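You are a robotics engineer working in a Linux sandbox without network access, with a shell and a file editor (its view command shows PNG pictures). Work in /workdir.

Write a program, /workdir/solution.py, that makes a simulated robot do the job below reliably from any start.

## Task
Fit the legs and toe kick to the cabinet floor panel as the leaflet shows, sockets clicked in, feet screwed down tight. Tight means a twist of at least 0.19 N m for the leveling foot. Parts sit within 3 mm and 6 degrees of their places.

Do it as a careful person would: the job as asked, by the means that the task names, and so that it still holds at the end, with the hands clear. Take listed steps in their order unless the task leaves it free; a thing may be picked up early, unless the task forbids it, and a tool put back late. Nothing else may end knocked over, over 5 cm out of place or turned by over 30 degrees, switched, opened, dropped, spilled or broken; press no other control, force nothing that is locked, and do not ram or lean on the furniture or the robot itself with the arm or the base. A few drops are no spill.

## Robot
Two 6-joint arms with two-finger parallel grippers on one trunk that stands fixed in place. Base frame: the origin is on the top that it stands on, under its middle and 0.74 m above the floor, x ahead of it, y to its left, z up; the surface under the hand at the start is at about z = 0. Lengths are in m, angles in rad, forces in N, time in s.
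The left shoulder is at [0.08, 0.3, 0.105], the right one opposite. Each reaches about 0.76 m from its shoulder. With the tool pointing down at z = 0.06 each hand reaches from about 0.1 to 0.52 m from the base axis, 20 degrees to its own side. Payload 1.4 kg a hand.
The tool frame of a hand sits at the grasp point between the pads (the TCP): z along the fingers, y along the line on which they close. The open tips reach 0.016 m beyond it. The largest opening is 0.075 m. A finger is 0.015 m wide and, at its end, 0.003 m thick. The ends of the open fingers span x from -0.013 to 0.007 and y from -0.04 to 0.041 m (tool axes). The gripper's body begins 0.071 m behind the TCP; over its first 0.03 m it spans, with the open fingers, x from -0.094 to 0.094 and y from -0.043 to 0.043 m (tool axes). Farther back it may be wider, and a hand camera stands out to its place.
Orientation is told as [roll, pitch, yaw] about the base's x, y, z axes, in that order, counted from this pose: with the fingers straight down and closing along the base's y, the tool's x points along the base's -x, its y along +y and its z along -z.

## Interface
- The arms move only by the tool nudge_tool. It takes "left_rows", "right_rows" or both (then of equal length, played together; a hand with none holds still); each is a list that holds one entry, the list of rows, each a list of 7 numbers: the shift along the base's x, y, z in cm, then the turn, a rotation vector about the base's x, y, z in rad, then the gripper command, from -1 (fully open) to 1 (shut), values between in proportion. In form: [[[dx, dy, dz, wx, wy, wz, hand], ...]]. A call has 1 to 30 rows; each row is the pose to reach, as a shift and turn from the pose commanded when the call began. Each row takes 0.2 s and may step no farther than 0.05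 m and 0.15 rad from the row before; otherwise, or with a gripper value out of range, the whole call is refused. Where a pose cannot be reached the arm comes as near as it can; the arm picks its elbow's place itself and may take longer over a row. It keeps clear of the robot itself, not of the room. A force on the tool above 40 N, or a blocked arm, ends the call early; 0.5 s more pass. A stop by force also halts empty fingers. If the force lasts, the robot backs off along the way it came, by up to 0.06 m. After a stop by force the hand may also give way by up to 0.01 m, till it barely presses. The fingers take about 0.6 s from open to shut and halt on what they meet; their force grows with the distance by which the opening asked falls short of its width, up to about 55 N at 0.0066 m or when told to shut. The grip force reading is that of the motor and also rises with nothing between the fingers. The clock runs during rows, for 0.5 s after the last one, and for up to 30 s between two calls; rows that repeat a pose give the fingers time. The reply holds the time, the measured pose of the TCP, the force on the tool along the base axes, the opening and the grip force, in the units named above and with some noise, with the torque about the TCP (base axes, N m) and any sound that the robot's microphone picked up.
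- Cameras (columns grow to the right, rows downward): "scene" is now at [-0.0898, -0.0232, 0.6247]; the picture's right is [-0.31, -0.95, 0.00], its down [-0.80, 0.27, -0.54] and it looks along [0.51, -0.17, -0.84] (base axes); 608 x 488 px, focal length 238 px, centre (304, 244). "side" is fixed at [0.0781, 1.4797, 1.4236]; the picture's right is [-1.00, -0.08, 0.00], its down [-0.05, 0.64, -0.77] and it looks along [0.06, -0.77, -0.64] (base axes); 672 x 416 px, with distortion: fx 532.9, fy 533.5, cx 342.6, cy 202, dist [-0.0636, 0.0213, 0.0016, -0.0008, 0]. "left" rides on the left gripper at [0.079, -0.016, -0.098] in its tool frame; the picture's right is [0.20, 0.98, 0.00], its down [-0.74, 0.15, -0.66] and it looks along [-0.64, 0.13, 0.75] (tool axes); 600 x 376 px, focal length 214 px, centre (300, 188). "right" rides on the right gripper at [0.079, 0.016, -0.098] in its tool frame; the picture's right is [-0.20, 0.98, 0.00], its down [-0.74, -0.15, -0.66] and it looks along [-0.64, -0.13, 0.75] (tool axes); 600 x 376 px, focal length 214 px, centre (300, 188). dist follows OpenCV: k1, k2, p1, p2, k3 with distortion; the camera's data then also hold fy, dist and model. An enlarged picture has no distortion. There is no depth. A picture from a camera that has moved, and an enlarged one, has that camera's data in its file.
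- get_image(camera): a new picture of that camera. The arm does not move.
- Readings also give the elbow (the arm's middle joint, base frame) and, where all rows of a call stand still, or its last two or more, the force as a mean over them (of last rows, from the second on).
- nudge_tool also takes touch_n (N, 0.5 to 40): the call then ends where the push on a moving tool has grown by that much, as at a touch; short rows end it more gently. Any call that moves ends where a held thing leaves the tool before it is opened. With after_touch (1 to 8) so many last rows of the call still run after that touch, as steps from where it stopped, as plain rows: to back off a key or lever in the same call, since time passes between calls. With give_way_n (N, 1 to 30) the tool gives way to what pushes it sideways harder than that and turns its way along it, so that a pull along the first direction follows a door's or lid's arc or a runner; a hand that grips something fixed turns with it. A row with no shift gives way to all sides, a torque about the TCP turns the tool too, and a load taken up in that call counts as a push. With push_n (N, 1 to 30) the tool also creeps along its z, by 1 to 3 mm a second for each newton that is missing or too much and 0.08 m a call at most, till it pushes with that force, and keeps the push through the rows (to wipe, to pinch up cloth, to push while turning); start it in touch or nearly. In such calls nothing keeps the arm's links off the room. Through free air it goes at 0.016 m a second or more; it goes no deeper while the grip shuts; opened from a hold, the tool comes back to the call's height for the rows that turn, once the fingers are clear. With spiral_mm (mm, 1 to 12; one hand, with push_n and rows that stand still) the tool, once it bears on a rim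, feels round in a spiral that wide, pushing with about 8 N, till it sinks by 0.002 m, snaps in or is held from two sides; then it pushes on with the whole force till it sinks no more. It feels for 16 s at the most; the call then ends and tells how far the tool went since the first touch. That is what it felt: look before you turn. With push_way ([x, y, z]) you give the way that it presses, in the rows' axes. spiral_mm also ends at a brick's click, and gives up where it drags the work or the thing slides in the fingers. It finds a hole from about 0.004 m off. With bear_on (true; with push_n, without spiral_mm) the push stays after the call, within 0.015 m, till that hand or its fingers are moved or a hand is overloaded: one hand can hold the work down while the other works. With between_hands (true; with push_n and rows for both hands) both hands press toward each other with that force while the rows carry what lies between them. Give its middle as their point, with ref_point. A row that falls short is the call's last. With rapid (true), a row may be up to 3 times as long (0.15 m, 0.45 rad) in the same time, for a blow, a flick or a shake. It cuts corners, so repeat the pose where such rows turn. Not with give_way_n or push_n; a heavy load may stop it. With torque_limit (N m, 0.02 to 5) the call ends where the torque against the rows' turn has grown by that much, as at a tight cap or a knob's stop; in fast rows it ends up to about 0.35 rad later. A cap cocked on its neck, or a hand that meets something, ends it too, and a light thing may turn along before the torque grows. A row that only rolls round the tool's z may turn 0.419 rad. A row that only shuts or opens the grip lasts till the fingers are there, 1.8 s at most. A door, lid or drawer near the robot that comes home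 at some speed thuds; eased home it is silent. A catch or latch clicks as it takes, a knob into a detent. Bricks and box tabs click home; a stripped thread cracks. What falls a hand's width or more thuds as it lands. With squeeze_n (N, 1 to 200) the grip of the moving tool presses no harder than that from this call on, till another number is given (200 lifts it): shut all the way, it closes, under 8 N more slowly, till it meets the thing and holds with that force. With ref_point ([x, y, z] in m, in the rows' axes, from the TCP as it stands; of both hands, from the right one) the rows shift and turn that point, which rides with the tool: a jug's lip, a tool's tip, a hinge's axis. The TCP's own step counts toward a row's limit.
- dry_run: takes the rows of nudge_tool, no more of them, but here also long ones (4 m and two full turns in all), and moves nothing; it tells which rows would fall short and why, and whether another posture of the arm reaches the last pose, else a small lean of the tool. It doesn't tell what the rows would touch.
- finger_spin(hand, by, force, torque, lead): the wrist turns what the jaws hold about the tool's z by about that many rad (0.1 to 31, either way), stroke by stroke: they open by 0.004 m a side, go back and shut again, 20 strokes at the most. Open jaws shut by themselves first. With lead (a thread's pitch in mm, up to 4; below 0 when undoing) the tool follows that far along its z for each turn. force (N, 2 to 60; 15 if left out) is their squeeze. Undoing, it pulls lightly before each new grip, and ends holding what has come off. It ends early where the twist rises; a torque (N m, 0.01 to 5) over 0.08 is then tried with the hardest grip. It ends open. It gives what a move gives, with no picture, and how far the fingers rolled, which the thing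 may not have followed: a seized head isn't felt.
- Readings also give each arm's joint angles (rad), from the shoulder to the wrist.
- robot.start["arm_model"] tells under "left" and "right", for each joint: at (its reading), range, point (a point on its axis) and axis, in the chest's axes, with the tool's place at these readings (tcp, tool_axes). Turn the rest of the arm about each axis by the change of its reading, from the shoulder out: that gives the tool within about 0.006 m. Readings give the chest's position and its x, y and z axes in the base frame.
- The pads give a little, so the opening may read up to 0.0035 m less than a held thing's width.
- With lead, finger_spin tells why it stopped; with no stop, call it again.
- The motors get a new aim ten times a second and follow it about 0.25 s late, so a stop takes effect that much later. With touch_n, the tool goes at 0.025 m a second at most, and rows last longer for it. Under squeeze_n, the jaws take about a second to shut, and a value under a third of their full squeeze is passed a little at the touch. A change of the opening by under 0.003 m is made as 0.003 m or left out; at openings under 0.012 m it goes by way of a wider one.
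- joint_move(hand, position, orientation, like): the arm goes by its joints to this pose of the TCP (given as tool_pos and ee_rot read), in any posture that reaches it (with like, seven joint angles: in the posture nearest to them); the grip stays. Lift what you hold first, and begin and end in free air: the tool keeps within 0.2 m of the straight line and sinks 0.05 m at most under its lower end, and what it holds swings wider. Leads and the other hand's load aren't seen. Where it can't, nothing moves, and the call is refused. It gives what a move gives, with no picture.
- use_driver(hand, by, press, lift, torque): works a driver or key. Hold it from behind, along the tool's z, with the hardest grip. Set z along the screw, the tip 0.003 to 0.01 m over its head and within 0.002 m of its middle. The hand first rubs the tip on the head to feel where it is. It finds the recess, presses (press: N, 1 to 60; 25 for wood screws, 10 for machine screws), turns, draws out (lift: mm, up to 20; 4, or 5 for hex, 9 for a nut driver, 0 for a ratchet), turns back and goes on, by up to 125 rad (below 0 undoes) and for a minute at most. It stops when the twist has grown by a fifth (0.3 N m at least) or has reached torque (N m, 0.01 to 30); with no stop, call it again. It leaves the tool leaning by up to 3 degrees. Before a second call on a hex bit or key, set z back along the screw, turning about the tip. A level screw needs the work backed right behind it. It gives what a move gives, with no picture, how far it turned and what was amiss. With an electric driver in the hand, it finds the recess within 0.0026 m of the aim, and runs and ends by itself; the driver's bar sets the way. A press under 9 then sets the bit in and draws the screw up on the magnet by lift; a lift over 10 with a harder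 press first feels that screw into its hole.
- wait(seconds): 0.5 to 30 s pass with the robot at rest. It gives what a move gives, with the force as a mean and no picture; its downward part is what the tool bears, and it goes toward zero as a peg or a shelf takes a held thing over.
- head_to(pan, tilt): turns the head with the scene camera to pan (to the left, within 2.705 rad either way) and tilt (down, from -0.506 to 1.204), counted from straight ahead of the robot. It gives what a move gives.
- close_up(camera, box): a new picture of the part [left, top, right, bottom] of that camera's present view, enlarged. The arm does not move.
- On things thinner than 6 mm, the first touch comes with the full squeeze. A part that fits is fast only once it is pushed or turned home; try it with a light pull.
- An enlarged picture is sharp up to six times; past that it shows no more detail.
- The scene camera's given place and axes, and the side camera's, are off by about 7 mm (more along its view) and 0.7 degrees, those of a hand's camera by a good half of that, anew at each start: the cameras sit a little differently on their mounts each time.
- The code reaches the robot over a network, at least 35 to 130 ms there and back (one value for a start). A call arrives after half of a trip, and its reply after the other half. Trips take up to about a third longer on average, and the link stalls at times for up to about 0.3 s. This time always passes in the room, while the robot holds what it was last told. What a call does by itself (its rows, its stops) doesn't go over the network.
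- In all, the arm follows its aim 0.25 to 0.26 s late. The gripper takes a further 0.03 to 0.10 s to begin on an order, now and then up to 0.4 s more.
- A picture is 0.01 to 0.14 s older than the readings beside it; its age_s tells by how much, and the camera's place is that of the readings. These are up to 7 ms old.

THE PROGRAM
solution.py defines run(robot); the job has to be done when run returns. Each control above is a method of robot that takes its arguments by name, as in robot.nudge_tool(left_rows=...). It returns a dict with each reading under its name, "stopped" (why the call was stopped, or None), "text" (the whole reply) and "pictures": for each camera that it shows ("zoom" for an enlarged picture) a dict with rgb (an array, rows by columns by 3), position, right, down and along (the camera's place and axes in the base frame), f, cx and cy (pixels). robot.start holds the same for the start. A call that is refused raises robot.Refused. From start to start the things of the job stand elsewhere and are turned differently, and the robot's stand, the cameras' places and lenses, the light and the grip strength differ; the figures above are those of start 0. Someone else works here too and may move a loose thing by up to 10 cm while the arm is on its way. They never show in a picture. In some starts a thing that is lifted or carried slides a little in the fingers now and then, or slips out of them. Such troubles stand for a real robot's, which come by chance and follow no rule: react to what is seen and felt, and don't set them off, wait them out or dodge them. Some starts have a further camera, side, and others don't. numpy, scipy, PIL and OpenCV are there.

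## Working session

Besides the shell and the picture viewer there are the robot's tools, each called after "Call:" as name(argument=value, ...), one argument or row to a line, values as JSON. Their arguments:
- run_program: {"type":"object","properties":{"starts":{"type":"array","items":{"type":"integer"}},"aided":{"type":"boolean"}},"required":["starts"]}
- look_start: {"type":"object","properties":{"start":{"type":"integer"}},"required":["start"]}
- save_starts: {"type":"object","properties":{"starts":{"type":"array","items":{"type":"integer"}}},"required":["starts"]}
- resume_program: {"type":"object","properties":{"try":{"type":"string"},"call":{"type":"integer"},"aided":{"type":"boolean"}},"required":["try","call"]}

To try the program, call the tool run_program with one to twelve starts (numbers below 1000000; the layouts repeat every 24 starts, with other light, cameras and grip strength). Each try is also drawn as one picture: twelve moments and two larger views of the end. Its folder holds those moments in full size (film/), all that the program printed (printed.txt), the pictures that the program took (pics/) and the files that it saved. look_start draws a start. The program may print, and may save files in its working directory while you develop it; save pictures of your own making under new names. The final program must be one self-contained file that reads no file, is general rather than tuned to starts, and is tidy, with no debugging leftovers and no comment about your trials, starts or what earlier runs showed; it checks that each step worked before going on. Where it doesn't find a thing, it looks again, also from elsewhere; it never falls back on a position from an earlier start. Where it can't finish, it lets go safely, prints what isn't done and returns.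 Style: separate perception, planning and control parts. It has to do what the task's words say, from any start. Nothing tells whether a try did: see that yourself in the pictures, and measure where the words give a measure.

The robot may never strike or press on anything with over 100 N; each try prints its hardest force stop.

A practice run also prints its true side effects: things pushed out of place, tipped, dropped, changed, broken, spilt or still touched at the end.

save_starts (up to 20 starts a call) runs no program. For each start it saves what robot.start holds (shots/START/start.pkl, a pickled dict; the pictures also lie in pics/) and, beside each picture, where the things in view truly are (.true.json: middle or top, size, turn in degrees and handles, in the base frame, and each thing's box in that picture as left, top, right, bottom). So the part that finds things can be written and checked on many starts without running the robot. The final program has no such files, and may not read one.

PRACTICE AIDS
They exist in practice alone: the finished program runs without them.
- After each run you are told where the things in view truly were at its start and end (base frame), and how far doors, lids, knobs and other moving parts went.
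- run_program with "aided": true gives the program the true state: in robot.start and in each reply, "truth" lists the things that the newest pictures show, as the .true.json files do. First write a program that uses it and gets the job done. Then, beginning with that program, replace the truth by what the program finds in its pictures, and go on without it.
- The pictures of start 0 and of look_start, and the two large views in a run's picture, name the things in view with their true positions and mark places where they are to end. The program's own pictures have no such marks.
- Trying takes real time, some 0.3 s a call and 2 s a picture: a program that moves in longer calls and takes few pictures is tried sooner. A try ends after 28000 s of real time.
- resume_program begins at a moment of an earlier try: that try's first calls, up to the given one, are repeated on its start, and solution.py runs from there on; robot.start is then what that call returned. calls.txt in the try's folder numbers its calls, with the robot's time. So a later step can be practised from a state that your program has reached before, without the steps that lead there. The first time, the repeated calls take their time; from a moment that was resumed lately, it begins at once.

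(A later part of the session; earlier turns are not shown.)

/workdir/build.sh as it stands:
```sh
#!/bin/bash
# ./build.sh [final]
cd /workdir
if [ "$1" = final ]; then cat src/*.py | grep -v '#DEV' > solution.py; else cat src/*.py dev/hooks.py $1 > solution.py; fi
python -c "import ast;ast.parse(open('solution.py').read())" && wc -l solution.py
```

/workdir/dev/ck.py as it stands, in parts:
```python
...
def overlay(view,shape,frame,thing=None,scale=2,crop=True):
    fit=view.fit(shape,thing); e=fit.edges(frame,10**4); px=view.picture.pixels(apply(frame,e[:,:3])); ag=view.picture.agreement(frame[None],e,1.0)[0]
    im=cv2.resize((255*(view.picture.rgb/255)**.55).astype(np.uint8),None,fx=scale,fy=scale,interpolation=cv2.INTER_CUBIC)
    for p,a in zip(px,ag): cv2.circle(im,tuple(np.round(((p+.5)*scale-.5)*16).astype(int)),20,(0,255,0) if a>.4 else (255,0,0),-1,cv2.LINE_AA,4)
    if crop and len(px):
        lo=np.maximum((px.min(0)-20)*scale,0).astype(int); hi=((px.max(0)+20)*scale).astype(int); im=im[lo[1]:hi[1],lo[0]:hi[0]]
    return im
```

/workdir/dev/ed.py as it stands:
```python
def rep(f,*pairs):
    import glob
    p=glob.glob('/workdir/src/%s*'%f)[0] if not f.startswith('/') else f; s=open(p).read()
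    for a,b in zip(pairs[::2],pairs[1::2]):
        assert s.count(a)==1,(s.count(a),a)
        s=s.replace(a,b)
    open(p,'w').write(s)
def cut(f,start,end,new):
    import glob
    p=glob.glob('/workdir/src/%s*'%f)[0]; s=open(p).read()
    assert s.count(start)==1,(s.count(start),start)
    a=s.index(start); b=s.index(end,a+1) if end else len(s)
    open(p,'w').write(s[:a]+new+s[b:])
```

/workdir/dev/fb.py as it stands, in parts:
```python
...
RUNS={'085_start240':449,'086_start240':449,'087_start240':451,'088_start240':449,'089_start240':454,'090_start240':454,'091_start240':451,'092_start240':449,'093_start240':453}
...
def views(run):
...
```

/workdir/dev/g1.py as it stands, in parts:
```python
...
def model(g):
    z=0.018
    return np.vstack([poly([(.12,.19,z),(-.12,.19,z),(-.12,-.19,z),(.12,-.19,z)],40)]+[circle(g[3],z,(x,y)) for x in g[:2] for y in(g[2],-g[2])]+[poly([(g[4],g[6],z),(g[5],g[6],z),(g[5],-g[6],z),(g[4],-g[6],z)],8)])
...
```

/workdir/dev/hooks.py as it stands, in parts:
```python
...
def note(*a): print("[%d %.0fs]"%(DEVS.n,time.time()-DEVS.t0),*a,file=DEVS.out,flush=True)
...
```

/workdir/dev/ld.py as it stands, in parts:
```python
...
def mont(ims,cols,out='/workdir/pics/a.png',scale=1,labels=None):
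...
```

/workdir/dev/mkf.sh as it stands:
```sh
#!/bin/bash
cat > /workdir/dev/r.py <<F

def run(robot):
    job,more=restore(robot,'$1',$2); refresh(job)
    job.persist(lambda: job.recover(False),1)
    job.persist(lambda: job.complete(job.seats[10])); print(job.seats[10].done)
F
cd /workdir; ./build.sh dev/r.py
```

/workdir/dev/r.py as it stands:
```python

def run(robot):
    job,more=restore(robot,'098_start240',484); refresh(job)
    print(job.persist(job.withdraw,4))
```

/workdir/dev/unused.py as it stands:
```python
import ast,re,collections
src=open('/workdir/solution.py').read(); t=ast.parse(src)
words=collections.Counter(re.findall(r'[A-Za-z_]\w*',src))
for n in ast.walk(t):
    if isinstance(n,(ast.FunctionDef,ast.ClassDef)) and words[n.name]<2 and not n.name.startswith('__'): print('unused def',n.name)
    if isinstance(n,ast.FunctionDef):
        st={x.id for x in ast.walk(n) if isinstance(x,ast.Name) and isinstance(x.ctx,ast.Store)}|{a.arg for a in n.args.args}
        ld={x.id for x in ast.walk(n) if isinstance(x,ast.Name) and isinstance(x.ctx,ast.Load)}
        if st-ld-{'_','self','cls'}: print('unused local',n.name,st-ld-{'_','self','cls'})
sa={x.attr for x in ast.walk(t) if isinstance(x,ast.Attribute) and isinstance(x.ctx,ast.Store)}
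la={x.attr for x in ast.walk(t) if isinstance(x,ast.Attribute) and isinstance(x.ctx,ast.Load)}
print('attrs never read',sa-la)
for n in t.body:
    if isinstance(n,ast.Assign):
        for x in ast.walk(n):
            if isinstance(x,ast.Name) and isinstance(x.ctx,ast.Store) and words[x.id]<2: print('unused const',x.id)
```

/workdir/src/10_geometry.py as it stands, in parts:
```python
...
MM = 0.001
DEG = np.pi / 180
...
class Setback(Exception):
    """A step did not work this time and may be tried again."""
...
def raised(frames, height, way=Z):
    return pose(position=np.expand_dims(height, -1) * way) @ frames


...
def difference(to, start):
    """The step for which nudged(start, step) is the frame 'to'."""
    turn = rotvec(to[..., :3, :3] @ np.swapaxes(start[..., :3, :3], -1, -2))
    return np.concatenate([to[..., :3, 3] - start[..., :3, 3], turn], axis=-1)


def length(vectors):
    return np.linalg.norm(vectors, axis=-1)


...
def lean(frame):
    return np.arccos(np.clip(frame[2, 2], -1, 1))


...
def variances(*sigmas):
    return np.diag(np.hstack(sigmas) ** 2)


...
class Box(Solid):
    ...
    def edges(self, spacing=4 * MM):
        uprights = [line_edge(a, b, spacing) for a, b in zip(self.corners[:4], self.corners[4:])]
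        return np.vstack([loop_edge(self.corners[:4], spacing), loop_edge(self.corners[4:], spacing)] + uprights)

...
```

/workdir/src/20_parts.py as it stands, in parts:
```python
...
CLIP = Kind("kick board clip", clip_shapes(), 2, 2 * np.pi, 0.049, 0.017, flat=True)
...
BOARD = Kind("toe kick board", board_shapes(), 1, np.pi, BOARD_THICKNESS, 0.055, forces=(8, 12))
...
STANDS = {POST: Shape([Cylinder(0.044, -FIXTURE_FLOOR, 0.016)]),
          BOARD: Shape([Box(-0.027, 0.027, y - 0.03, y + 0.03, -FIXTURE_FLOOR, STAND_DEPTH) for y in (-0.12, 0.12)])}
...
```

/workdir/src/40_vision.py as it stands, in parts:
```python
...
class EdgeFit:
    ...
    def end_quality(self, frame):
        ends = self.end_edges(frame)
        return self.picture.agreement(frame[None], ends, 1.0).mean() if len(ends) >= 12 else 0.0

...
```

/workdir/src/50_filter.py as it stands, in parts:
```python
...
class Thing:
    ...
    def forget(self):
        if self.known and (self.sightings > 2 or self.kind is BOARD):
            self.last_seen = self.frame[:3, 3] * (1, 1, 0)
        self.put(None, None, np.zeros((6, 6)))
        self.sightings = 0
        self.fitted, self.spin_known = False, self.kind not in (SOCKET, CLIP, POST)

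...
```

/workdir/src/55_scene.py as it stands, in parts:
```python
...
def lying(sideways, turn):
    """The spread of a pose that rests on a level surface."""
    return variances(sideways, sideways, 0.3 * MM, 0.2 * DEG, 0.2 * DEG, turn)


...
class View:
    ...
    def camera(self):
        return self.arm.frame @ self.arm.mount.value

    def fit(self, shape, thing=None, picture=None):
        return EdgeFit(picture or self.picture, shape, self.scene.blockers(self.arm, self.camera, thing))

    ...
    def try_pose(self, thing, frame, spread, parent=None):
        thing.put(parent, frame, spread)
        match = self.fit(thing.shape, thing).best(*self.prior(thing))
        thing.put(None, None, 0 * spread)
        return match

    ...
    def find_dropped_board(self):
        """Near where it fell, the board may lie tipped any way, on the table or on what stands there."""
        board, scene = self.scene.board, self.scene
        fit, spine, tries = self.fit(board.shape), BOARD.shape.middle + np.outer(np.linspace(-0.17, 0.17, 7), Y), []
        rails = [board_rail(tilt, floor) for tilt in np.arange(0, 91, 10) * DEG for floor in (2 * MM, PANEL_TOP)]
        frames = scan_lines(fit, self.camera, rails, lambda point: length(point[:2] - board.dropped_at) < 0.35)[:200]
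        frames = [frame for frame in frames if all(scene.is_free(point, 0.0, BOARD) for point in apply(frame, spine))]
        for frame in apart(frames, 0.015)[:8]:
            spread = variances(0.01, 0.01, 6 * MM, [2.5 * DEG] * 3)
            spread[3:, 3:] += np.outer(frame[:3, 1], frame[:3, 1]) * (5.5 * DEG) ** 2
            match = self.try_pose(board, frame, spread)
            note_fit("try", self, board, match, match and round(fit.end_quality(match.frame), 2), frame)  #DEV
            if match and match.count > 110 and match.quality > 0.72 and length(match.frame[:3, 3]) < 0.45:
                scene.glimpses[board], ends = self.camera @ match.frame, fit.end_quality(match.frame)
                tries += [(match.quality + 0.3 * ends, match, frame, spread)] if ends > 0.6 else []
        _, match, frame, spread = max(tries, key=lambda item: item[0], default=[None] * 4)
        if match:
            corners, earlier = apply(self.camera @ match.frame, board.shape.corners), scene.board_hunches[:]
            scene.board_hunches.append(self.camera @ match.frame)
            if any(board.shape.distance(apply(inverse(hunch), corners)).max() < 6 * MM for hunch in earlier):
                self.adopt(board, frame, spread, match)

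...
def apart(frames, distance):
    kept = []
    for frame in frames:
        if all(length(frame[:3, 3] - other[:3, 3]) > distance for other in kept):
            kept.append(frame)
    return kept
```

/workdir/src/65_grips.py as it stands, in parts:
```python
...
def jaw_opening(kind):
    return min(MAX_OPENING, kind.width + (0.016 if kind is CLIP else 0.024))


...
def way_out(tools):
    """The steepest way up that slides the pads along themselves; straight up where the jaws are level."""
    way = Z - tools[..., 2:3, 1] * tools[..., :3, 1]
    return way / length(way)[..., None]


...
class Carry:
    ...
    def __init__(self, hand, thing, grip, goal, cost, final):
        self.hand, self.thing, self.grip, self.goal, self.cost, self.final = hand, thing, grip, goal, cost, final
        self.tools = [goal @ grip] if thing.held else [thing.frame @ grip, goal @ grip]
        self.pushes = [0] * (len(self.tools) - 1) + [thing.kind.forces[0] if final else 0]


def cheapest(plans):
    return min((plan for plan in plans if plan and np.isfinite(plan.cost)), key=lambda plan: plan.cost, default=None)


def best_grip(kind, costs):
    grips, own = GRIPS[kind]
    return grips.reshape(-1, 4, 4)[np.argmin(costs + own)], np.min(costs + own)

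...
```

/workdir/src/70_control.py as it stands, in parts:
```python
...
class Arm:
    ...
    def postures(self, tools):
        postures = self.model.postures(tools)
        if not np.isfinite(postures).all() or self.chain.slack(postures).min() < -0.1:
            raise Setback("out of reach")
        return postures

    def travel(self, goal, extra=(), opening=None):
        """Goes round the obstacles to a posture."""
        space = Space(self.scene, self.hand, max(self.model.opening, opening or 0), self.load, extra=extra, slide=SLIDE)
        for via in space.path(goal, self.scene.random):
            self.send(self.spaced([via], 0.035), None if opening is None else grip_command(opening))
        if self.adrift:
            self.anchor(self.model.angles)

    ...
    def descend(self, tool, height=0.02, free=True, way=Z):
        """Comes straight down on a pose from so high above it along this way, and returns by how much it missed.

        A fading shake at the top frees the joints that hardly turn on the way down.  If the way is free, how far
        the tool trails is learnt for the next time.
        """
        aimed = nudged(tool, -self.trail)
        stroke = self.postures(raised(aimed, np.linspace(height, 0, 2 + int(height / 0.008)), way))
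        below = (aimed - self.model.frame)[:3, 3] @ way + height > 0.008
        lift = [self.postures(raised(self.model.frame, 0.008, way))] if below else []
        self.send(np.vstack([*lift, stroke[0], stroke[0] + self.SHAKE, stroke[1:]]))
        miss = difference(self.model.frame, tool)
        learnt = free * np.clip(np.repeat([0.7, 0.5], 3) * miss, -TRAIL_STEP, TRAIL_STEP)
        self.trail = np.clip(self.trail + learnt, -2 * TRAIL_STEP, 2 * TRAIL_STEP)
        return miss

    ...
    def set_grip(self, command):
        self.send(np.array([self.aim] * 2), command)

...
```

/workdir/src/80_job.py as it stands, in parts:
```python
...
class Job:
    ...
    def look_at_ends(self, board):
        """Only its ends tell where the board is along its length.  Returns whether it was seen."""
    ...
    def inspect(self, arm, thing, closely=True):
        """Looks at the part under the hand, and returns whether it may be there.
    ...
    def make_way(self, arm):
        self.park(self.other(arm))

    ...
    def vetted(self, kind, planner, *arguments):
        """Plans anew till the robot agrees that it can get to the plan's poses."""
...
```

```bash
cd /workdir; awk '/LOST/{c++} c==2' runs/101_start240/out.txt | grep "try toe\|missing\|FOUND" | head -44 | cut -c1-135 | awk '/missing|FOUND/ || $8>0.7'; sed -n '/CARRY right/,$p' runs/101_start240/out.txt | grep "aside\|lined\|pushed\|   at" | cut -c1-130 | head -30
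```

```text
[482 88s]     try toe kick board q 0.71 n 260 s 1.6 d 0.39 [377 107  12] 0.5 err [17.7 26.   8.1] yaw 1.9 tilt 0/3.7
[482 89s]     try toe kick board q 0.72 n 260 s 5.1 d 0.39 [375 108  13] 0.62 err [15.5 26.7  8.8] yaw 2.0 tilt 0/3.5
[482 89s] missing ['toe kick board']
[484 94s]     try toe kick board q 0.78 n 260 s 1.8 d 0.40 [375 102  11] 0.71 err [14.7 20.9  6.8] yaw 2.0 tilt 0/2.7
[484 94s]     try toe kick board q 0.78 n 260 s 2.7 d 0.40 [377 100   9] 0.71 err [15.9 19.5  4.9] yaw 2.3 tilt 0/3.2
[484 94s]     try toe kick board q 0.75 n 260 s 1.4 d 0.40 [376  96   2] 0.46 err [16.4 13.9 -2. ] yaw 0.8 tilt 0/4.6
[484 95s] missing ['toe kick board']
[486 99s]     try toe kick board q 0.80 n 260 s 2.9 d 0.33 [372 104   7] 0.8 err [11.1 23.8  3.3] yaw 2.4 tilt 0/2.1
[486 100s]     try toe kick board q 0.80 n 260 s 5.8 d 0.33 [372 104   8] 0.8 err [11.2 24.2  3.7] yaw 2.3 tilt 0/1.9
[486 100s]     try toe kick board q 0.80 n 260 s 4.0 d 0.33 [372 104   8] 0.8 err [11.3 24.3  3.8] yaw 2.3 tilt 0/1.9
[486 100s]     try toe kick board q 0.80 n 260 s 2.2 d 0.33 [372 104   7] 0.8 err [11.1 23.9  3.4] yaw 2.4 tilt 0/2.0
[486 100s] missing ['toe kick board']
[488 108s]     try toe kick board q 0.80 n 241 s 0.0 d 0.33 [375  28   9] 0.31 err [ 13.7 -13.6 -26.8] yaw 3.1 tilt 0/80.0
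[488 108s]     try toe kick board q 0.90 n 234 s 4.8 d 0.35 [390  96   4] 0.79 err [31.3 12.5  0.1] yaw 1.6 tilt 0/7.2
[488 108s]     try toe kick board q 0.89 n 230 s 2.6 d 0.34 [390  99  12] 0.81 err [29.4 13.4  7.3] yaw 1.6 tilt 0/10.0
[488 108s]     try toe kick board q 0.73 n 199 s 1.0 d 0.33 [373 103  11] 0.08 err [ 14.  -13.7 -26.9] yaw -2.5 tilt 0/84.4
[488 109s]     try toe kick board q 0.90 n 239 s 4.8 d 0.33 [374  95  11] 0.75 err [13.5 11.2  6.7] yaw 1.5 tilt 0/7.1
[488 109s]     try toe kick board q 0.79 n 234 s 6.1 d 0.33 [373  28   9] 0.31 err [ 12.4 -13.7 -26.4] yaw 3.5 tilt 0/80.1
[488 109s]     try toe kick board q 0.79 n 241 s 24.8 d 0.33 [368  28   9] 0.27 err [  7.  -13.9 -26.1] yaw 1.8 tilt 0/79.3
[488 109s] missing ['toe kick board']
[490 115s]     try toe kick board q 0.80 n 260 s 2.7 d 0.38 [383  95   5] 0.61 err [24.  12.   0.7] yaw 1.4 tilt 0/6.4
[490 115s]     try toe kick board q 0.77 n 259 s 0.7 d 0.38 [383  99   5] 0.58 err [23.9 13.9  0.8] yaw 1.4 tilt 0/9.2
[490 115s]     try toe kick board q 0.78 n 260 s 1.5 d 0.37 [368  85  12] 0.48 err [9.7 6.5 8.4] yaw 1.6 tilt 0/1.9
[490 115s]     try toe kick board q 0.77 n 243 s 3.9 d 0.38 [382  98   9] 0.54 err [23.4 13.3  4.5] yaw 1.4 tilt 0/9.2
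[490 115s]     try toe kick board q 0.71 n 233 s 3.2 d 0.38 [367  27  -3] 0.24 err [  6.2 -25.4 -18. ] yaw 0.4 tilt 0/44.5
[490 115s]     try toe kick board q 0.74 n 34 s 30.0 d 0.77 [861  84  18] 0.0 err [506.2  -0.3  13.2] yaw 0.5 tilt 0/10.4
[490 116s] missing ['toe kick board']
[492 121s]     try toe kick board q 0.87 n 260 s 0.1 d 0.41 [375  87   3] 0.8 err [14.7  7.3 -1.4] yaw 1.7 tilt 0/1.0
[515 160s]    aside True [23.5  -0.16 58.07] [ 0.99 -0.68 32.39] TRUE [ 0.2  3.  31. ] 2
[522 174s]    aside True [23.59  0.32 58.61] [-0.18 -0.46 32.82] TRUE [-0.8  3.  32. ] 1
[525 179s]    at [-1.24  0.34 -7.69 -2.33  5.02  1.92]
[525 179s]    at [-1.24  0.34 -7.69 -2.33  5.02  1.92]
[525 179s]    at [-1.24  0.34 -7.69 -2.33  5.02  1.92]
[529 192s]    pushed 8 [-1.61  0.47 -1.27 -4.29  2.61  3.12] 
[532 195s]    aside True [20.92  0.43 61.26] [-0.95  3.44 -0.74] TRUE [-0.8  3.  -1. ] 0
[534 198s]    lined up [ 0.5   3.91 -1.22  3.77  0.76  1.82] TRUE [-0.8  3.  -1. ] 0
[538 209s]    aside True [20.95  0.6  63.41] [-0.65  0.85  1.13] TRUE [-1.8  1.   2. ] 1
[540 211s]    lined up [-0.1   1.34  1.19 -7.71  1.58  1.04] TRUE [-1.8  1.   2. ] 1
[544 221s]    aside True [20.42  0.64 63.14] [-0.79  0.23 -0.04] TRUE [-1.8  0.   1. ] 0
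[546 222s]    lined up [ 0.05  1.4  -0.22 -0.82  1.28  3.03] TRUE [-1.8  0.   1. ] 0
[550 232s]    aside True [20.38  0.66 63.21] [-0.19 -0.41 -0.46] TRUE [-1.8  0.   1. ] 1
[552 235s]    lined up [ 0.45  0.87 -0.6  -2.85 -1.29  1.79] TRUE [-1.8  0.   1. ] 1
```

```bash
cd /workdir/dev; cat > x.py <<'E'
from ed import *
rep('55','''        for frame in apart(frames, 0.015)[:8]:
            spread = variances(0.01, 0.01, 6 * MM, [2.5 * DEG] * 3)
''','''        seeds = [(frame, variances(0.01, 0.01, 6 * MM, [2.5 * DEG] * 3)) for frame in apart(frames, 0.015)[:8]]
        seeds += [(frame, lying(5 * MM, 1 * DEG)) for shape, frame in scene.empty_stands if shape is STANDS[BOARD]]
        for frame, spread in seeds:
''','''may lie tipped any way, on the table or on what stands there."""''','''may be back in its stands, or lie tipped any way on the table or the panel."""''')
E
python x.py; cat > x.py <<'E'
from fb import *
import fb
for run,n in [('101_start240',451),('101_start240',479),('085_start240',449),('086_start240',449),('089_start240',454),('091_start240',451)]:
    fb.RUNS[run]=n; k=0
    for m,job,v,truth in views(run):
        b=job.scene.board; k+=1; v.find_dropped_board()
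        if b.known: print(run,n,'found at picture',k,np.round(1e3*b.frame[:3,3]),'tilt %.0f'%(lean(b.frame)/DEG),flush=True); break
    else: print(run,n,'not found')
E
timeout 550 python x.py
```

```text
101_start240 451 found at picture 4 [376.  86.   4.] tilt 1
101_start240 479 found at picture 6 [364.  88.   6.] tilt 1
085_start240 449 found at picture 6 [353.  70.  16.] tilt 43
086_start240 449 found at picture 2 [337.  85.  16.] tilt 47
089_start240 454 found at picture 3 [361.  73.  17.] tilt 52
091_start240 451 found at picture 5 [307.  47.  20.] tilt 89
```

```bash
cd /workdir/dev; sed -n '/def try_pose/,/def adopt/p' ../src/55_scene.py; cat > x.py <<'E'
from fb import *
import fb
ims=[]
for run,n in [('101_start240',451),('101_start240',479)]:
    fb.RUNS[run]=n; k=0
    for m,job,v,truth in views(run):
        sc=job.scene; b=sc.board; k+=1; fr=[f for s,f in sc.empty_stands if s is STANDS[BOARD]][0]
        sp=lying(5*MM,1*DEG); sp[3:,3:]+=np.outer(fr[:3,1],fr[:3,1])*(5.5*DEG)**2
        mt=v.try_pose(b,fr,sp); fit=v.fit(b.shape)
        print(m,np.round(1e3*fr[:3,3]),mt and ('q %.2f n %d d %.2f ends %.2f'%(mt.quality,mt.count,length(mt.frame[:3,3]),fit.end_quality(mt.frame)),np.round(1e3*(v.camera@mt.frame)[:3,3]),round(lean(v.camera@mt.frame)/DEG)))
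        if mt: ims.append(overlay(v,b.shape,mt.frame,scale=1,crop=False))
        if k==4: break
mont(ims,4,scale=0.75)
E
timeout 550 python x.py
```

```text
    def try_pose(self, thing, frame, spread, parent=None):
        thing.put(parent, frame, spread)
        match = self.fit(thing.shape, thing).best(*self.prior(thing))
        thing.put(None, None, 0 * spread)
        return match

    def adopt(self, thing, frame, spread, match, parent=None):
453 [378.  89.   5.] ('q 0.82 n 260 d 0.39 ends 0.60', array([378.,  89.,   5.]), 0)
456 [378.  89.   5.] ('q 0.84 n 258 d 0.34 ends 0.81', array([377.,  87.,   5.]), 1)
458 [378.  89.   5.] ('q 0.83 n 260 d 0.41 ends 0.40', array([379.,  87.,   5.]), 1)
460 [378.  89.   5.] ('q 0.85 n 260 d 0.32 ends 0.83', array([376.,  87.,   5.]), 0)
482 [378.  89.   5.] ('q 0.65 n 260 d 0.40 ends 0.21', array([386., 106.,   9.]), 4)
484 [378.  89.   5.] ('q 0.75 n 260 d 0.40 ends 0.47', array([377.,  98.,   5.]), 4)
486 [378.  89.   5.] ('q 0.79 n 260 d 0.33 ends 0.79', array([373., 105.,   8.]), 2)
488 [378.  89.   5.] ('q 0.88 n 244 d 0.34 ends 0.59', array([372., 102.,   7.]), 1)
```

View /workdir/pics/a.png

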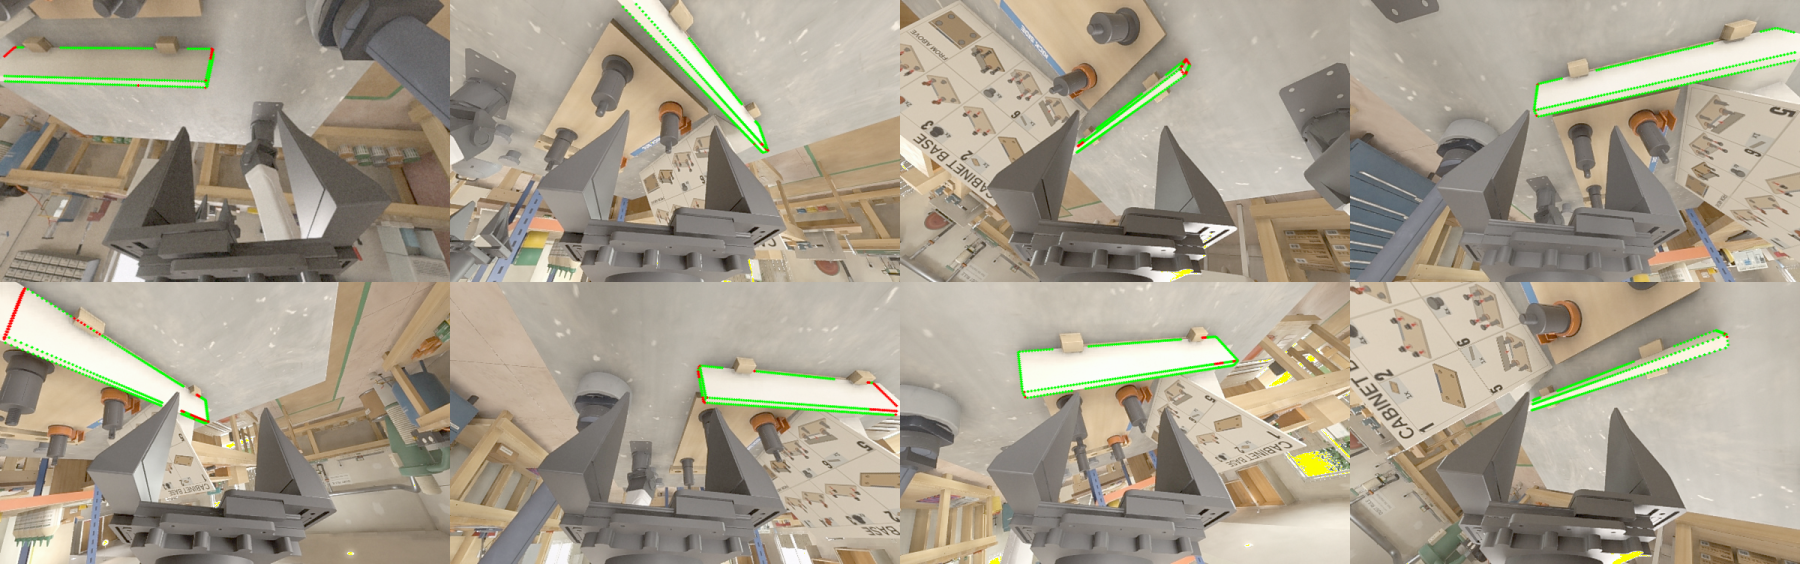

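```bash
cd /workdir; grep "track floor panel\|track leg post\|move \(left\|right\)" runs/101_start240/out.txt | awk -F'[][ ]' '$2>=451 && $2<=493' | awk '/move/{h=$0; sub(/.*move /,"",h); sub(/ .*/,"",h); next} {print h, $0}' | cut -c1-130 | grep "panel"; sed -n '/    def track(/,/    def find_spin/p' src/55_scene.py
```

```text
left [456 39s]     track floor panel q 0.78 n 260 s 2.9 d 0.44 [ 319 -162    0] True err [19.1  8.  -0.4] yaw 1.4 tilt 0/0.2
left [458 46s]     track floor panel q 0.79 n 223 s 6.7 d 0.44 [ 321 -162    1] True err [20.8  8.3  0.5] yaw 1.6 tilt 0/0.2
left [460 54s]     track floor panel q 0.82 n 233 s 2.4 d 0.47 [ 319 -162    0] True err [19.3  8.  -0.1] yaw 1.4 tilt 0/0.2
left [462 60s]     track floor panel q 0.74 n 217 s 17.5 d 0.52 [ 322 -161   -1] True err [22.   8.9 -0.6] yaw 1.8 tilt 0/0.3
left [465 63s]     track floor panel q 0.76 n 66 s 0.8 d 0.49 [ 318 -163    0] True err [18.   7.5  0.3] yaw 1.4 tilt 0/0.1
right [469 69s]     track floor panel q 0.76 n 146 s 4.8 d 0.30 [ 319 -161    0] True err [18.8  8.5 -0.5] yaw 1.5 tilt 0/0.1
right [472 72s]     track floor panel q 0.77 n 132 s 2.6 d 0.30 [ 319 -163    0] True err [18.5  7.5  0. ] yaw 1.5 tilt 0/0.1
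left [482 87s]     track floor panel q 0.66 n 173 s 24.0 d 0.57 [ 314 -177    4] True err [13.5 -6.4  4.3] yaw 1.0 tilt 0/0.5
left [484 93s]     track floor panel q 0.70 n 225 s 3.2 d 0.54 [ 332 -172   13] True err [31.6 -1.8 13. ] yaw 0.9 tilt 0/1.6
left [486 98s]     track floor panel q 0.58 n 174 s 7.5 d 0.51 [ 318 -163   -3] True err [17.8  6.9 -3. ] yaw 1.4 tilt 0/1.1
left [488 106s]     track floor panel q 0.70 n 97 s 16.1 d 0.38 [ 318 -149    1] True err [18.1 21.1  1. ] yaw 1.9 tilt 0/0.6
left [490 113s]     track floor panel q 0.79 n 248 s 0.6 d 0.41 [ 315 -160   -1] True err [15.   9.5 -1.1] yaw 1.6 tilt 0/0.9
left [492 120s]     track floor panel q 0.86 n 240 s 0.7 d 0.48 [ 318 -163   -1] True err [17.8  6.6 -0.8] yaw 1.5 tilt 0/0.3
    def track(self, thing, leeway=1.0):
        """Refits a known thing, which may have moved by so many times its leeway.

        Returns whether it was seen, or None if the picture can't tell.
        """
        frame, spread = self.prior(thing)
        fit, small = self.fit(thing.shape, thing), thing.shape.radius < 0.1
        size = self.picture.focal * thing.shape.radius / length(apply(frame, thing.shape.middle)[0])
        shown = len(fit.edges(frame, most=10 ** 4))
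        share = shown / max(1, len(thing.shape.edges_from(inverse(frame)[:3, 3])))
        if size < 15 or shown < 25 or share < (0.4 if small else 0.1):
            return None
        match = fit.best(frame, spread)
        seen = bool(match and match.quality > (0.36 if small else 0.5) and match.surprise < 30)
        if leeway and (not seen or match.quality < 0.6):
            slope, extra = self.predict(thing).slope[:, thing.pose.span], leeway ** 2 * thing.leeway()
            other = fit.best(frame, spread + slope @ extra @ slope.T)
            to_beat = max(0.48 if small else 0.58, match.quality + 0.09 if seen else 0)
            if other and other.count > (80 if thing.kind is PANEL else 45) and other.quality > to_beat:
                note("   MOVED", thing.kind.name, match and round(match.quality, 2), 1e3 * difference(self.camera @ other.frame, thing.frame))  #DEV
                thing.loosen(extra)
                if thing.kind is PANEL:  # either it has moved, or the arm is not where it was reckoned to be
                    self.arm.doubt((length(other.frame[:3, 3] - frame[:3, 3]) / 0.014) ** 2)
                match, seen = other, True
        note_fit("track", self, thing, match, seen)  #DEV
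        if seen:
            self.accept(thing, match)
        elif share > (0.7 if small else 0.3) and size > 22:
            thing.misses += 1
        return seen

    def track_all(self, subject=None):
        """Refits the panel, the small parts and the subject, from near to far.  Other fitted parts stay put."""
        eye = self.camera[:3, 3]
        things = [thing for thing in self.scene.known() if thing is subject or thing.kind not in (LEAFLET, BOARD)]
        things.sort(key=lambda thing: (thing.kind is not PANEL, length(thing.frame[:3, 3] - eye)))
        return {thing: self.track(thing, leeway=float(thing is subject or not thing.fitted)) for thing in things}

    def find_spin(self, thing):
```

```bash
cd /workdir; rm -rf src_bak_15; cp -r src src_bak_15; ./build.sh final; awk 'length>120{print FILENAME": "FNR": "length}' solution.py; (cd dev; python unused.py); grep -n "note\b\|note(\|note_\|DEV\|Logged\|checkpoint\|true_\|truth\|open(\|pickle" solution.py; python -m pyflakes solution.py 2>&1 | head; sed -n 1,26p solution.py; grep -n "  # " solution.py | cut -c1-170; sed -n '/def find_dropped_board/,/def colour_fits/p;/^def plan_raising/,/^def plan_carry/p' solution.py; sed -n '/    def grasp/,/    def bring_over/p' solution.py
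```

```text
2733 solution.py
attrs never read set()
python3.13: No module named pyflakes
"""Fit sockets, clips, posts, toe kick and feet to a cabinet floor panel, in the leaflet's order.

Perception fits edge models of the parts to the hand cameras' pictures and feeds one Kalman filter
that holds the parts' poses and each arm's calibration.  Planning picks grips, hand-overs and paths.
Control moves the arms and makes each joint by sight and feel.
"""
import contextlib
import functools
import itertools
import re

import cv2
import numpy as np
from scipy.sparse.csgraph import dijkstra
from scipy.spatial import ConvexHull
from scipy.spatial.transform import Rotation

MM = 0.001
DEG = np.pi / 180
X, Y, Z = np.eye(3)
TOOL_DOWN = np.diag([-1.0, 1.0, -1.0])
HANDS = ("left", "right")
MAX_OPENING = 0.075


class Setback(Exception):
233:HOLES = [(0.055, 0.135), (0.055, -0.135), (-0.075, 0.135), (-0.075, -0.135)]  # kick side first
236:FLANGE_TOP = PANEL_TOP + SOCKET_FLANGE_TOP - SOCKET_SPIGOT  # of a fitted socket, over the table
244:BOARD_PLAY = 15 * DEG  # how far the board can tip in its stands
296:    inset = 0.22 * MM  # its eased edges make it look a little smaller than it is
347:RACK = Box(-0.1, 1, -1, -0.565, 0, 1)  # at the table's right-hand end; this and the bounds are told from the panel
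354:FINGER_TINT = np.array([1.1, 1.0, 0.88])  # their grey in the workshop's warm light
356:                   (-0.05, -0.071, 0.024), (-0.071, -0.089, 0.024)]  # height, back edge, thickness
1019:        self.site = shift(x=0.27)  # till the panel is found, the arms keep to the room round a place straight ahead
1159:                if thing.kind is PANEL:  # either it has moved, or the arm is not where it was reckoned to be
1414:SLIDE = 0.018  # how far a load may slide down in the fingers unnoticed
1602:FACE_ON = LEANS > 15 * DEG  # with these the hand's camera looks along the axis of the part
1682:    costs += ((frame @ grips)[..., 2, 1] / (10 * DEG)) ** 2  # jaws that aren't level may graze it on the way down
2163:            if "snap" in arm.heard:  # it may have clicked in askew, so it is rocked flat
2232:            needed = self.TIGHT if self.strained else 1.3 * self.TIGHT  # one reading alone may be noise
2317:    # ---- finding things
2454:    # ---- carrying
2512:        if thing.toppled:  # the jaws can square it only once it is off the table
2565:        if clip.on_edge and clip.frame[:3, 2] @ plan.run > 0:  # from close by it faces the other way
2579:    # ---- assembling
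    def find_dropped_board(self):
        """Near where it fell, the board may be back in its stands, or lie tipped any way on the table or the panel."""
        board, scene = self.scene.board, self.scene
        fit, spine, tries = self.fit(board.shape), BOARD.shape.middle + np.outer(np.linspace(-0.17, 0.17, 7), Y), []
        rails = [board_rail(tilt, floor) for tilt in np.arange(0, 91, 10) * DEG for floor in (2 * MM, PANEL_TOP)]
        frames = scan_lines(fit, self.camera, rails, lambda point: length(point[:2] - board.dropped_at) < 0.35)[:200]
        frames = [frame for frame in frames if all(scene.is_free(point, 0.0, BOARD) for point in apply(frame, spine))]
        seeds = [(frame, variances(0.01, 0.01, 6 * MM, [2.5 * DEG] * 3)) for frame in apart(frames, 0.015)[:8]]
        seeds += [(frame, lying(5 * MM, 1 * DEG)) for shape, frame in scene.empty_stands if shape is STANDS[BOARD]]
        for frame, spread in seeds:
            spread[3:, 3:] += np.outer(frame[:3, 1], frame[:3, 1]) * (5.5 * DEG) ** 2
            match = self.try_pose(board, frame, spread)
            if match and match.count > 110 and match.quality > 0.72 and length(match.frame[:3, 3]) < 0.45:
                scene.glimpses[board], ends = self.camera @ match.frame, fit.end_quality(match.frame)
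                tries += [(match.quality + 0.3 * ends, match, frame, spread)] if ends > 0.6 else []
        _, match, frame, spread = max(tries, key=lambda item: item[0], default=[None] * 4)
        if match:
            corners, earlier = apply(self.camera @ match.frame, board.shape.corners), scene.board_hunches[:]
            scene.board_hunches.append(self.camera @ match.frame)
            if any(board.shape.distance(apply(inverse(hunch), corners)).max() < 6 * MM for hunch in earlier):
                self.adopt(board, frame, spread, match)

    def colour_fits(self, kind, frame):
def plan_raising(scene, hand, board, goal, final):
    """A carry that takes a toppled board by one of its long edges, coming along its faces."""
    space, options = Space(scene, hand, jaw_opening(BOARD), but=[board], alone=True), []
    for side in (pose(), UPSIDE_DOWN):
        (grips, own), frame = EDGE_GRIPS, board.frame @ side
        if frame[2, 2] > -0.3:
            costs = own + pose_costs(space, frame @ grips, BOARD.rise)
            costs += scene.random.uniform(0, scene.whim, len(costs))
            options += [(costs[k], side, grips[k]) for k in np.argsort(costs)[:30] if np.isfinite(costs[k])]
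    for cost, side, grip in sorted(options, key=lambda option: option[0]):
        carry = plan_arrival(scene, hand, board, inverse(centred(inverse(grip), BOARD)), goal, final, cost)
        if carry:
            carry.grip, carry.tools[0] = side @ grip, board.frame @ side @ grip
            return carry
    return None


def plan_carry(scene, hand, thing, goal, final=True):
    def grasp(self, carry):
        arm, thing, kind = self.arms[carry.hand], carry.thing, carry.thing.kind
        if kind is BOARD and not self.look_at_ends(thing):
            thing.forget()
            raise Setback(f"the {kind.name} is not where it was")
        self.make_way(arm)
        way = way_out(thing.frame @ carry.grip) if thing.toppled else Z
        arm.travel(arm.postures(raised(thing.frame @ carry.grip, kind.rise, way)), opening=jaw_opening(kind))
        self.inspect(arm, thing)
        if kind is CLIP and not thing.spin_known:
            raise Setback(f"the picture doesn't tell how the {kind.name} is turned")
        carry = self.vetted(kind, plan_carry, carry.hand, thing, carry.goal, carry.final)
        way = way_out(thing.frame @ carry.grip) if thing.toppled else Z
        hover, half = raised(thing.frame @ carry.grip, kind.rise, way), 0.5 * kind.rise
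        if length(difference(hover, arm.model.frame) * np.repeat([1, 0.05], 3)) > 0.012:
            arm.travel(arm.postures(hover))
        arm.descend(raised(thing.frame @ carry.grip, half, way), half, way=way)
        self.inspect(arm, thing, closely=False)
        for _ in range(3):
            miss = arm.descend(thing.frame @ carry.grip, half, way=way)
            if length(miss[:2]) < 2 * MM and abs(miss[2]) < 2.2 * MM or miss[2] > 0.01:
                break
        if length(miss[:3]) > 5 * MM:
            raise Setback(f"the fingers don't get round the {kind.name}")
        arm.set_grip(1.0)
        held = centred(inverse(arm.model.frame) @ thing.frame, kind)
        if thing.toppled:  # the jaws can square it only once it is off the table
            arm.rise(0.025)
        if not arm.holds(kind):
            thing.loosen(thing.leeway())
            raise Setback(f"the fingers missed the {kind.name}")
        if thing.in_stand:
            self.scene.empty_stands.append((STANDS[kind], thing.frame))
        unsure = 1.0 if thing.toppled else 0.35
        thing.put(arm.model, held, np.zeros((6, 6)))
        thing.loosen(unsure ** 2 * thing.leeway() + variances([0.4 * MM] * 3, [0.8 * DEG] * 3))
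        arm.load, self.carry, thing.dropped_at, self.scene.drags = thing, carry, None, 0
        return arm

    def bring_over(self, arm, goal):
```

```bash
cd /workdir; sed -n '/^class Drag/,/^def plan_fitting/p' src/65_grips.py; grep -n "pose_costs(" src/*.py | cut -c1-150
```

```text
class Drag:
    """Shut fingers come down to this pose at a clip, and go along the run; the clip goes this share of the way."""

    OPENING = 0.012

    def __init__(self, hand, thing, tool, run, cost, share=1.0):
        self.hand, self.thing, self.run, self.cost, self.share = hand, thing, run, cost, share
        self.seen_at, self.tools, self.pushes = thing.frame[:3, 3], [tool, shift(*run) @ tool], [0, 0]


def best_stroke(scene, hand, clip, point, run):
    """The tool's pose with which shut fingertips best come down to the point and go along the run, and its cost."""
    tips = pose(rot(np.outer(LEANS[abs(LEANS) < 25 * DEG], Y)) @ TOOL_DOWN) @ shift(z=-FINGER_TIP)
    tools = (shift(*point) @ spin(np.arange(0, 360, 20) * DEG)[:, None] @ tips).reshape(-1, 4, 4)
    costs = 3 * (1 - abs(tools[:, 2, 2])) / 0.06 + scene.random.uniform(0, scene.whim, len(tools))
    for at, touched in ((0 * run, [] if clip.on_edge else [clip]), (run, [clip])):
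        costs += pose_costs(Space(scene, hand, Drag.OPENING, but=touched, alone=True), shift(*at) @ tools, CLIP.rise)
    return tools[costs.argmin()], costs.min()


def plan_slide(scene, clip):
    """A drag that reaches into a clip's ring and slides it to where it has more room."""
    skin, others, options = apply(clip.frame, clip.shape.skin()), scene.bodies(but=[clip]), []
    for hand, run in itertools.product(HANDS, ring(0.045, 0, 12)):
        swept = skin + np.linspace(0, 1, 5)[:, None, None] * run
        gaps = np.array([shape.distance(apply(inverse(frame), swept)).min(axis=1) for shape, frame in others])
        if np.all(gaps > np.minimum(gaps[:, :1], 0.01 / (1 + scene.whim)) - 1 * MM):
            tool, cost = best_stroke(scene, hand, clip, apply(clip.frame, RING_HEIGHT / 2 * Z)[0], run)
            options.append(Drag(hand, clip, tool, run, cost + 10 * np.sum(np.maximum(0, 1 - gaps[:, -1] / 0.06) ** 2)))
    return cheapest(options)


def plan_tipping(scene, clip):
    """A drag that tips a clip from its edge onto its underside.  It rises, so that the pads' friction helps."""
    point, run = apply(clip.frame, (RING_HEIGHT + 0.018) * Z)[0] - 7 * MM * Z, 0.023 * Z - 0.048 * clip.frame[:3, 2]
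    strokes = {hand: best_stroke(scene, hand, clip, point, run) for hand in HANDS}
    return cheapest(Drag(hand, clip, tool, run, cost, RING_RADIUS / 0.048) for hand, (tool, cost) in strokes.items())


def is_hemmed_in(scene, thing):
    """Whether a part is too awkward to take as it lies.  Each drag that didn't help makes do with more."""
    costs = [best_grip(thing.kind, grip_costs(scene, hand, thing, thing.frame))[1] for hand in HANDS]
    return thing.on_edge or min(costs) > (7 if lean(thing.frame) < 10 * DEG else 4) + scene.whim + scene.drags ** 2


def plan_fitting(scene, things, goal):
src/65_grips.py:54:def pose_costs(space, tools, rise, committed=False):
src/65_grips.py:88:    costs = pose_costs(space, frame @ grips, kind.rise) + scene.random.uniform(0, scene.whim, grips.shape[:2])
src/65_grips.py:131:    costs = pose_costs(space, goals @ grip, thing.kind.rise, committed=thing.held)
src/65_grips.py:143:            costs = own + pose_costs(space, frame @ grips, BOARD.rise)
src/65_grips.py:229:        costs += pose_costs(Space(scene, hand, Drag.OPENING, but=touched, alone=True), shift(*at) @ tools, CLIP.rise)
src/65_grips.py:294:        costs = pose_costs(space, frame @ grips, THREAD_LENGTH + 0.02) + own
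```

```bash
cd /workdir/dev; cat > x.py <<'E'
from ed import *
rep('65','''        self.pushes = [0] * (len(self.tools) - 1) + [thing.kind.forces[0] if final else 0]
''','''        self.pushes = [0] * (len(self.tools) - 1) + [thing.kind.forces[0] if final else 0]

    @property
    def way(self):
        return way_out(self.thing.frame @ self.grip) if self.thing.toppled else Z

    def short_of_grip(self, distance):
        """The tool's pose so far back from its grip on the part, wherever that was last seen."""
        return raised(self.thing.frame @ self.grip, distance, self.way)
''','''"""A carry that takes a toppled board by one of its long edges, coming along its faces."""''','''"""A carry that takes a toppled board by one of its long edges."""''')
cut('80','    def grasp(self, carry):','        arm.set_grip(1.0)\n        held','''    def reach_for(self, carry):
        """Brings the open fingers round a part, looking on the way.  Returns the carry as planned from close by."""
        arm, thing, kind = self.arms[carry.hand], carry.thing, carry.thing.kind
        self.make_way(arm)
        arm.travel(arm.postures(carry.short_of_grip(kind.rise)), opening=jaw_opening(kind))
        self.inspect(arm, thing)
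        if kind is CLIP and not thing.spin_known:
            raise Setback(f"the picture doesn't tell how the {kind.name} is turned")
        carry = self.vetted(kind, plan_carry, carry.hand, thing, carry.goal, carry.final)
        hover, half = carry.short_of_grip(kind.rise), 0.5 * kind.rise
        if length(difference(hover, arm.model.frame) * np.repeat([1, 0.05], 3)) > 0.012:
            arm.travel(arm.postures(hover))
        arm.descend(carry.short_of_grip(half), half, way=carry.way)
        self.inspect(arm, thing, closely=False)
        for _ in range(3):
            miss = arm.descend(carry.short_of_grip(0.0), half, way=carry.way)
            note("pick miss", 1e3 * miss, 1e3 * arm.trail)  #DEV
            if length(miss[:2]) < 2 * MM and abs(miss[2]) < 2.2 * MM or miss[2] > 0.01:
                break
        if length(miss[:3]) > 5 * MM:
            raise Setback(f"the fingers don't get round the {kind.name}")
        return carry

    def grasp(self, carry):
        arm, thing, kind = self.arms[carry.hand], carry.thing, carry.thing.kind
        if kind is BOARD and not self.look_at_ends(thing):
            thing.forget()
            raise Setback(f"the {kind.name} is not where it was")
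        carry = self.reach_for(carry)
''')
rep('70','''        """Comes straight down on a pose from so high above it along this way, and returns by how much it missed.
''','''        """Comes down on a pose in a straight line, from so far up this way, and returns by how much it missed.
''')
E
python x.py; cd ..; dev/mkf.sh 089_start240 454
```

```text
2875 solution.py
```

Call:
resume_program(
  try="089_start240",
  call=454,
)

```text
start 240: the program ran to its end; ended at 939 s after 103 calls; force stops 0; side effects: none; picture: runs/102_start240/film.png
truly, at the start (base frame, m): leg post middle [0.21, -0.425, 0.057], turned -90.0 degrees; leg post middle [0.28, -0.425, 0.057], turned -90.0 degrees; leg post middle [0.35, -0.425, 0.057], turned -90.0 degrees; leg post middle [0.42, -0.425, 0.057], turned -90.0 degrees; kick board clip middle [0.378, 0.135, 0.015], turned -83.0 degrees; kick board clip middle [0.415, 0.277, 0.015], turned -80.0 degrees; toe kick board middle [0.365, 0.08, 0.042], turned 0.0 degrees; leg socket middle [0.184, 0.14, 0.019], turned -96.0 degrees; leveling foot middle [0.099, -0.442, 0.02], turned -119.0 degrees; leg socket middle [0.146, 0.218, 0.019], turned -83.0 degrees; leveling foot middle [0.138, -0.596, 0.02], turned -50.0 degrees; leg socket middle [0.268, 0.155, 0.019], turned -68.0 degrees; leveling foot middle [0.275, -0.509, 0.02], turned -80.0 degrees; leg socket middle [0.248, 0.296, 0.019], turned -22.0 degrees; leveling foot middle [0.387, -0.517, 0.02], turned -59.0 degrees; screw box middle [0.358, -0.891, 0.238], turned -86.0 degrees
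truly, at the end (base frame, m): leg post middle [0.227, -0.308, 0.075], turned -90.0 degrees; leg post middle [0.225, -0.039, 0.075], turned -32.0 degrees; leg post middle [0.357, -0.307, 0.075], turned -90.0 degrees; leg post middle [0.356, -0.037, 0.075], turned -28.0 degrees; kick board clip middle [0.371, -0.307, 0.037], turned -90.0 degrees; kick board clip middle [0.37, -0.036, 0.037], turned -90.0 degrees; toe kick board middle [0.363, 0.072, 0.042], turned 0.0 degrees; leg socket middle [0.357, -0.307, 0.027], turned 150.0 degrees; leveling foot middle [0.099, -0.442, 0.02], turned -119.0 degrees; leg socket middle [0.227, -0.308, 0.027], turned -150.0 degrees; leveling foot middle [0.138, -0.596, 0.02], turned -50.0 degrees; leg socket middle [0.225, -0.038, 0.027], turned -92.0 degrees; leveling foot middle [0.275, -0.509, 0.02], turned -80.0 degrees; leg socket middle [0.356, -0.037, 0.027], turned -149.0 degrees; leveling foot middle [0.387, -0.517, 0.02], turned -59.0 degrees; cabinet floor panel middle [0.301, -0.172, 0.009], turned -90.0 degrees
Setback: no hand can do this with the toe kick board
Setback: no hand can do this with the toe kick board
Setback: the panel is not where it was
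Setback: the panel is not where it was
Setback: the panel is not where it was
Setback: the panel is not where it was
Setback: no hand can do this with the toe kick board
Setback: no hand can do this with the toe kick board
Setback: no hand can do this with the toe kick board
Setback: no hand can do this with the toe kick board
False
```

```bash
cd /workdir; grep "askew\|CARRY\|SETBACK\|FITTED\|LOST" runs/102_start240/out.txt | cut -c1-150 | head; rm -rf src_bak_16; cp -r src src_bak_16; ./build.sh final; awk 'length>120{print FILENAME": "FNR": "length}' solution.py; (cd dev; python unused.py); grep -c "note(\|note_\|DEV\|Logged\|checkpoint" solution.py; cp solution.py solution_final_103.py
```

```text
[454 0s] LOST toe kick board 0.0
[460 12s] SETBACK no hand can do this with the toe kick board 
[470 38s] SETBACK no hand can do this with the toe kick board 
[477 60s] CARRY right toe kick board [0.36 0.08 0.02] [0.38 0.09 0.  ] False 8.023813689058098 [ 30.18 -16.48  85.23]
[495 88s] askew 0.0134
[505 106s] SETBACK the panel is not where it was 
[512 116s] SETBACK the panel is not where it was 
[521 130s] SETBACK the panel is not where it was 
[532 147s] SETBACK the panel is not where it was 
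[549 183s] SETBACK no hand can do this with the toe kick board 
2745 solution.py
attrs never read set()
0
```

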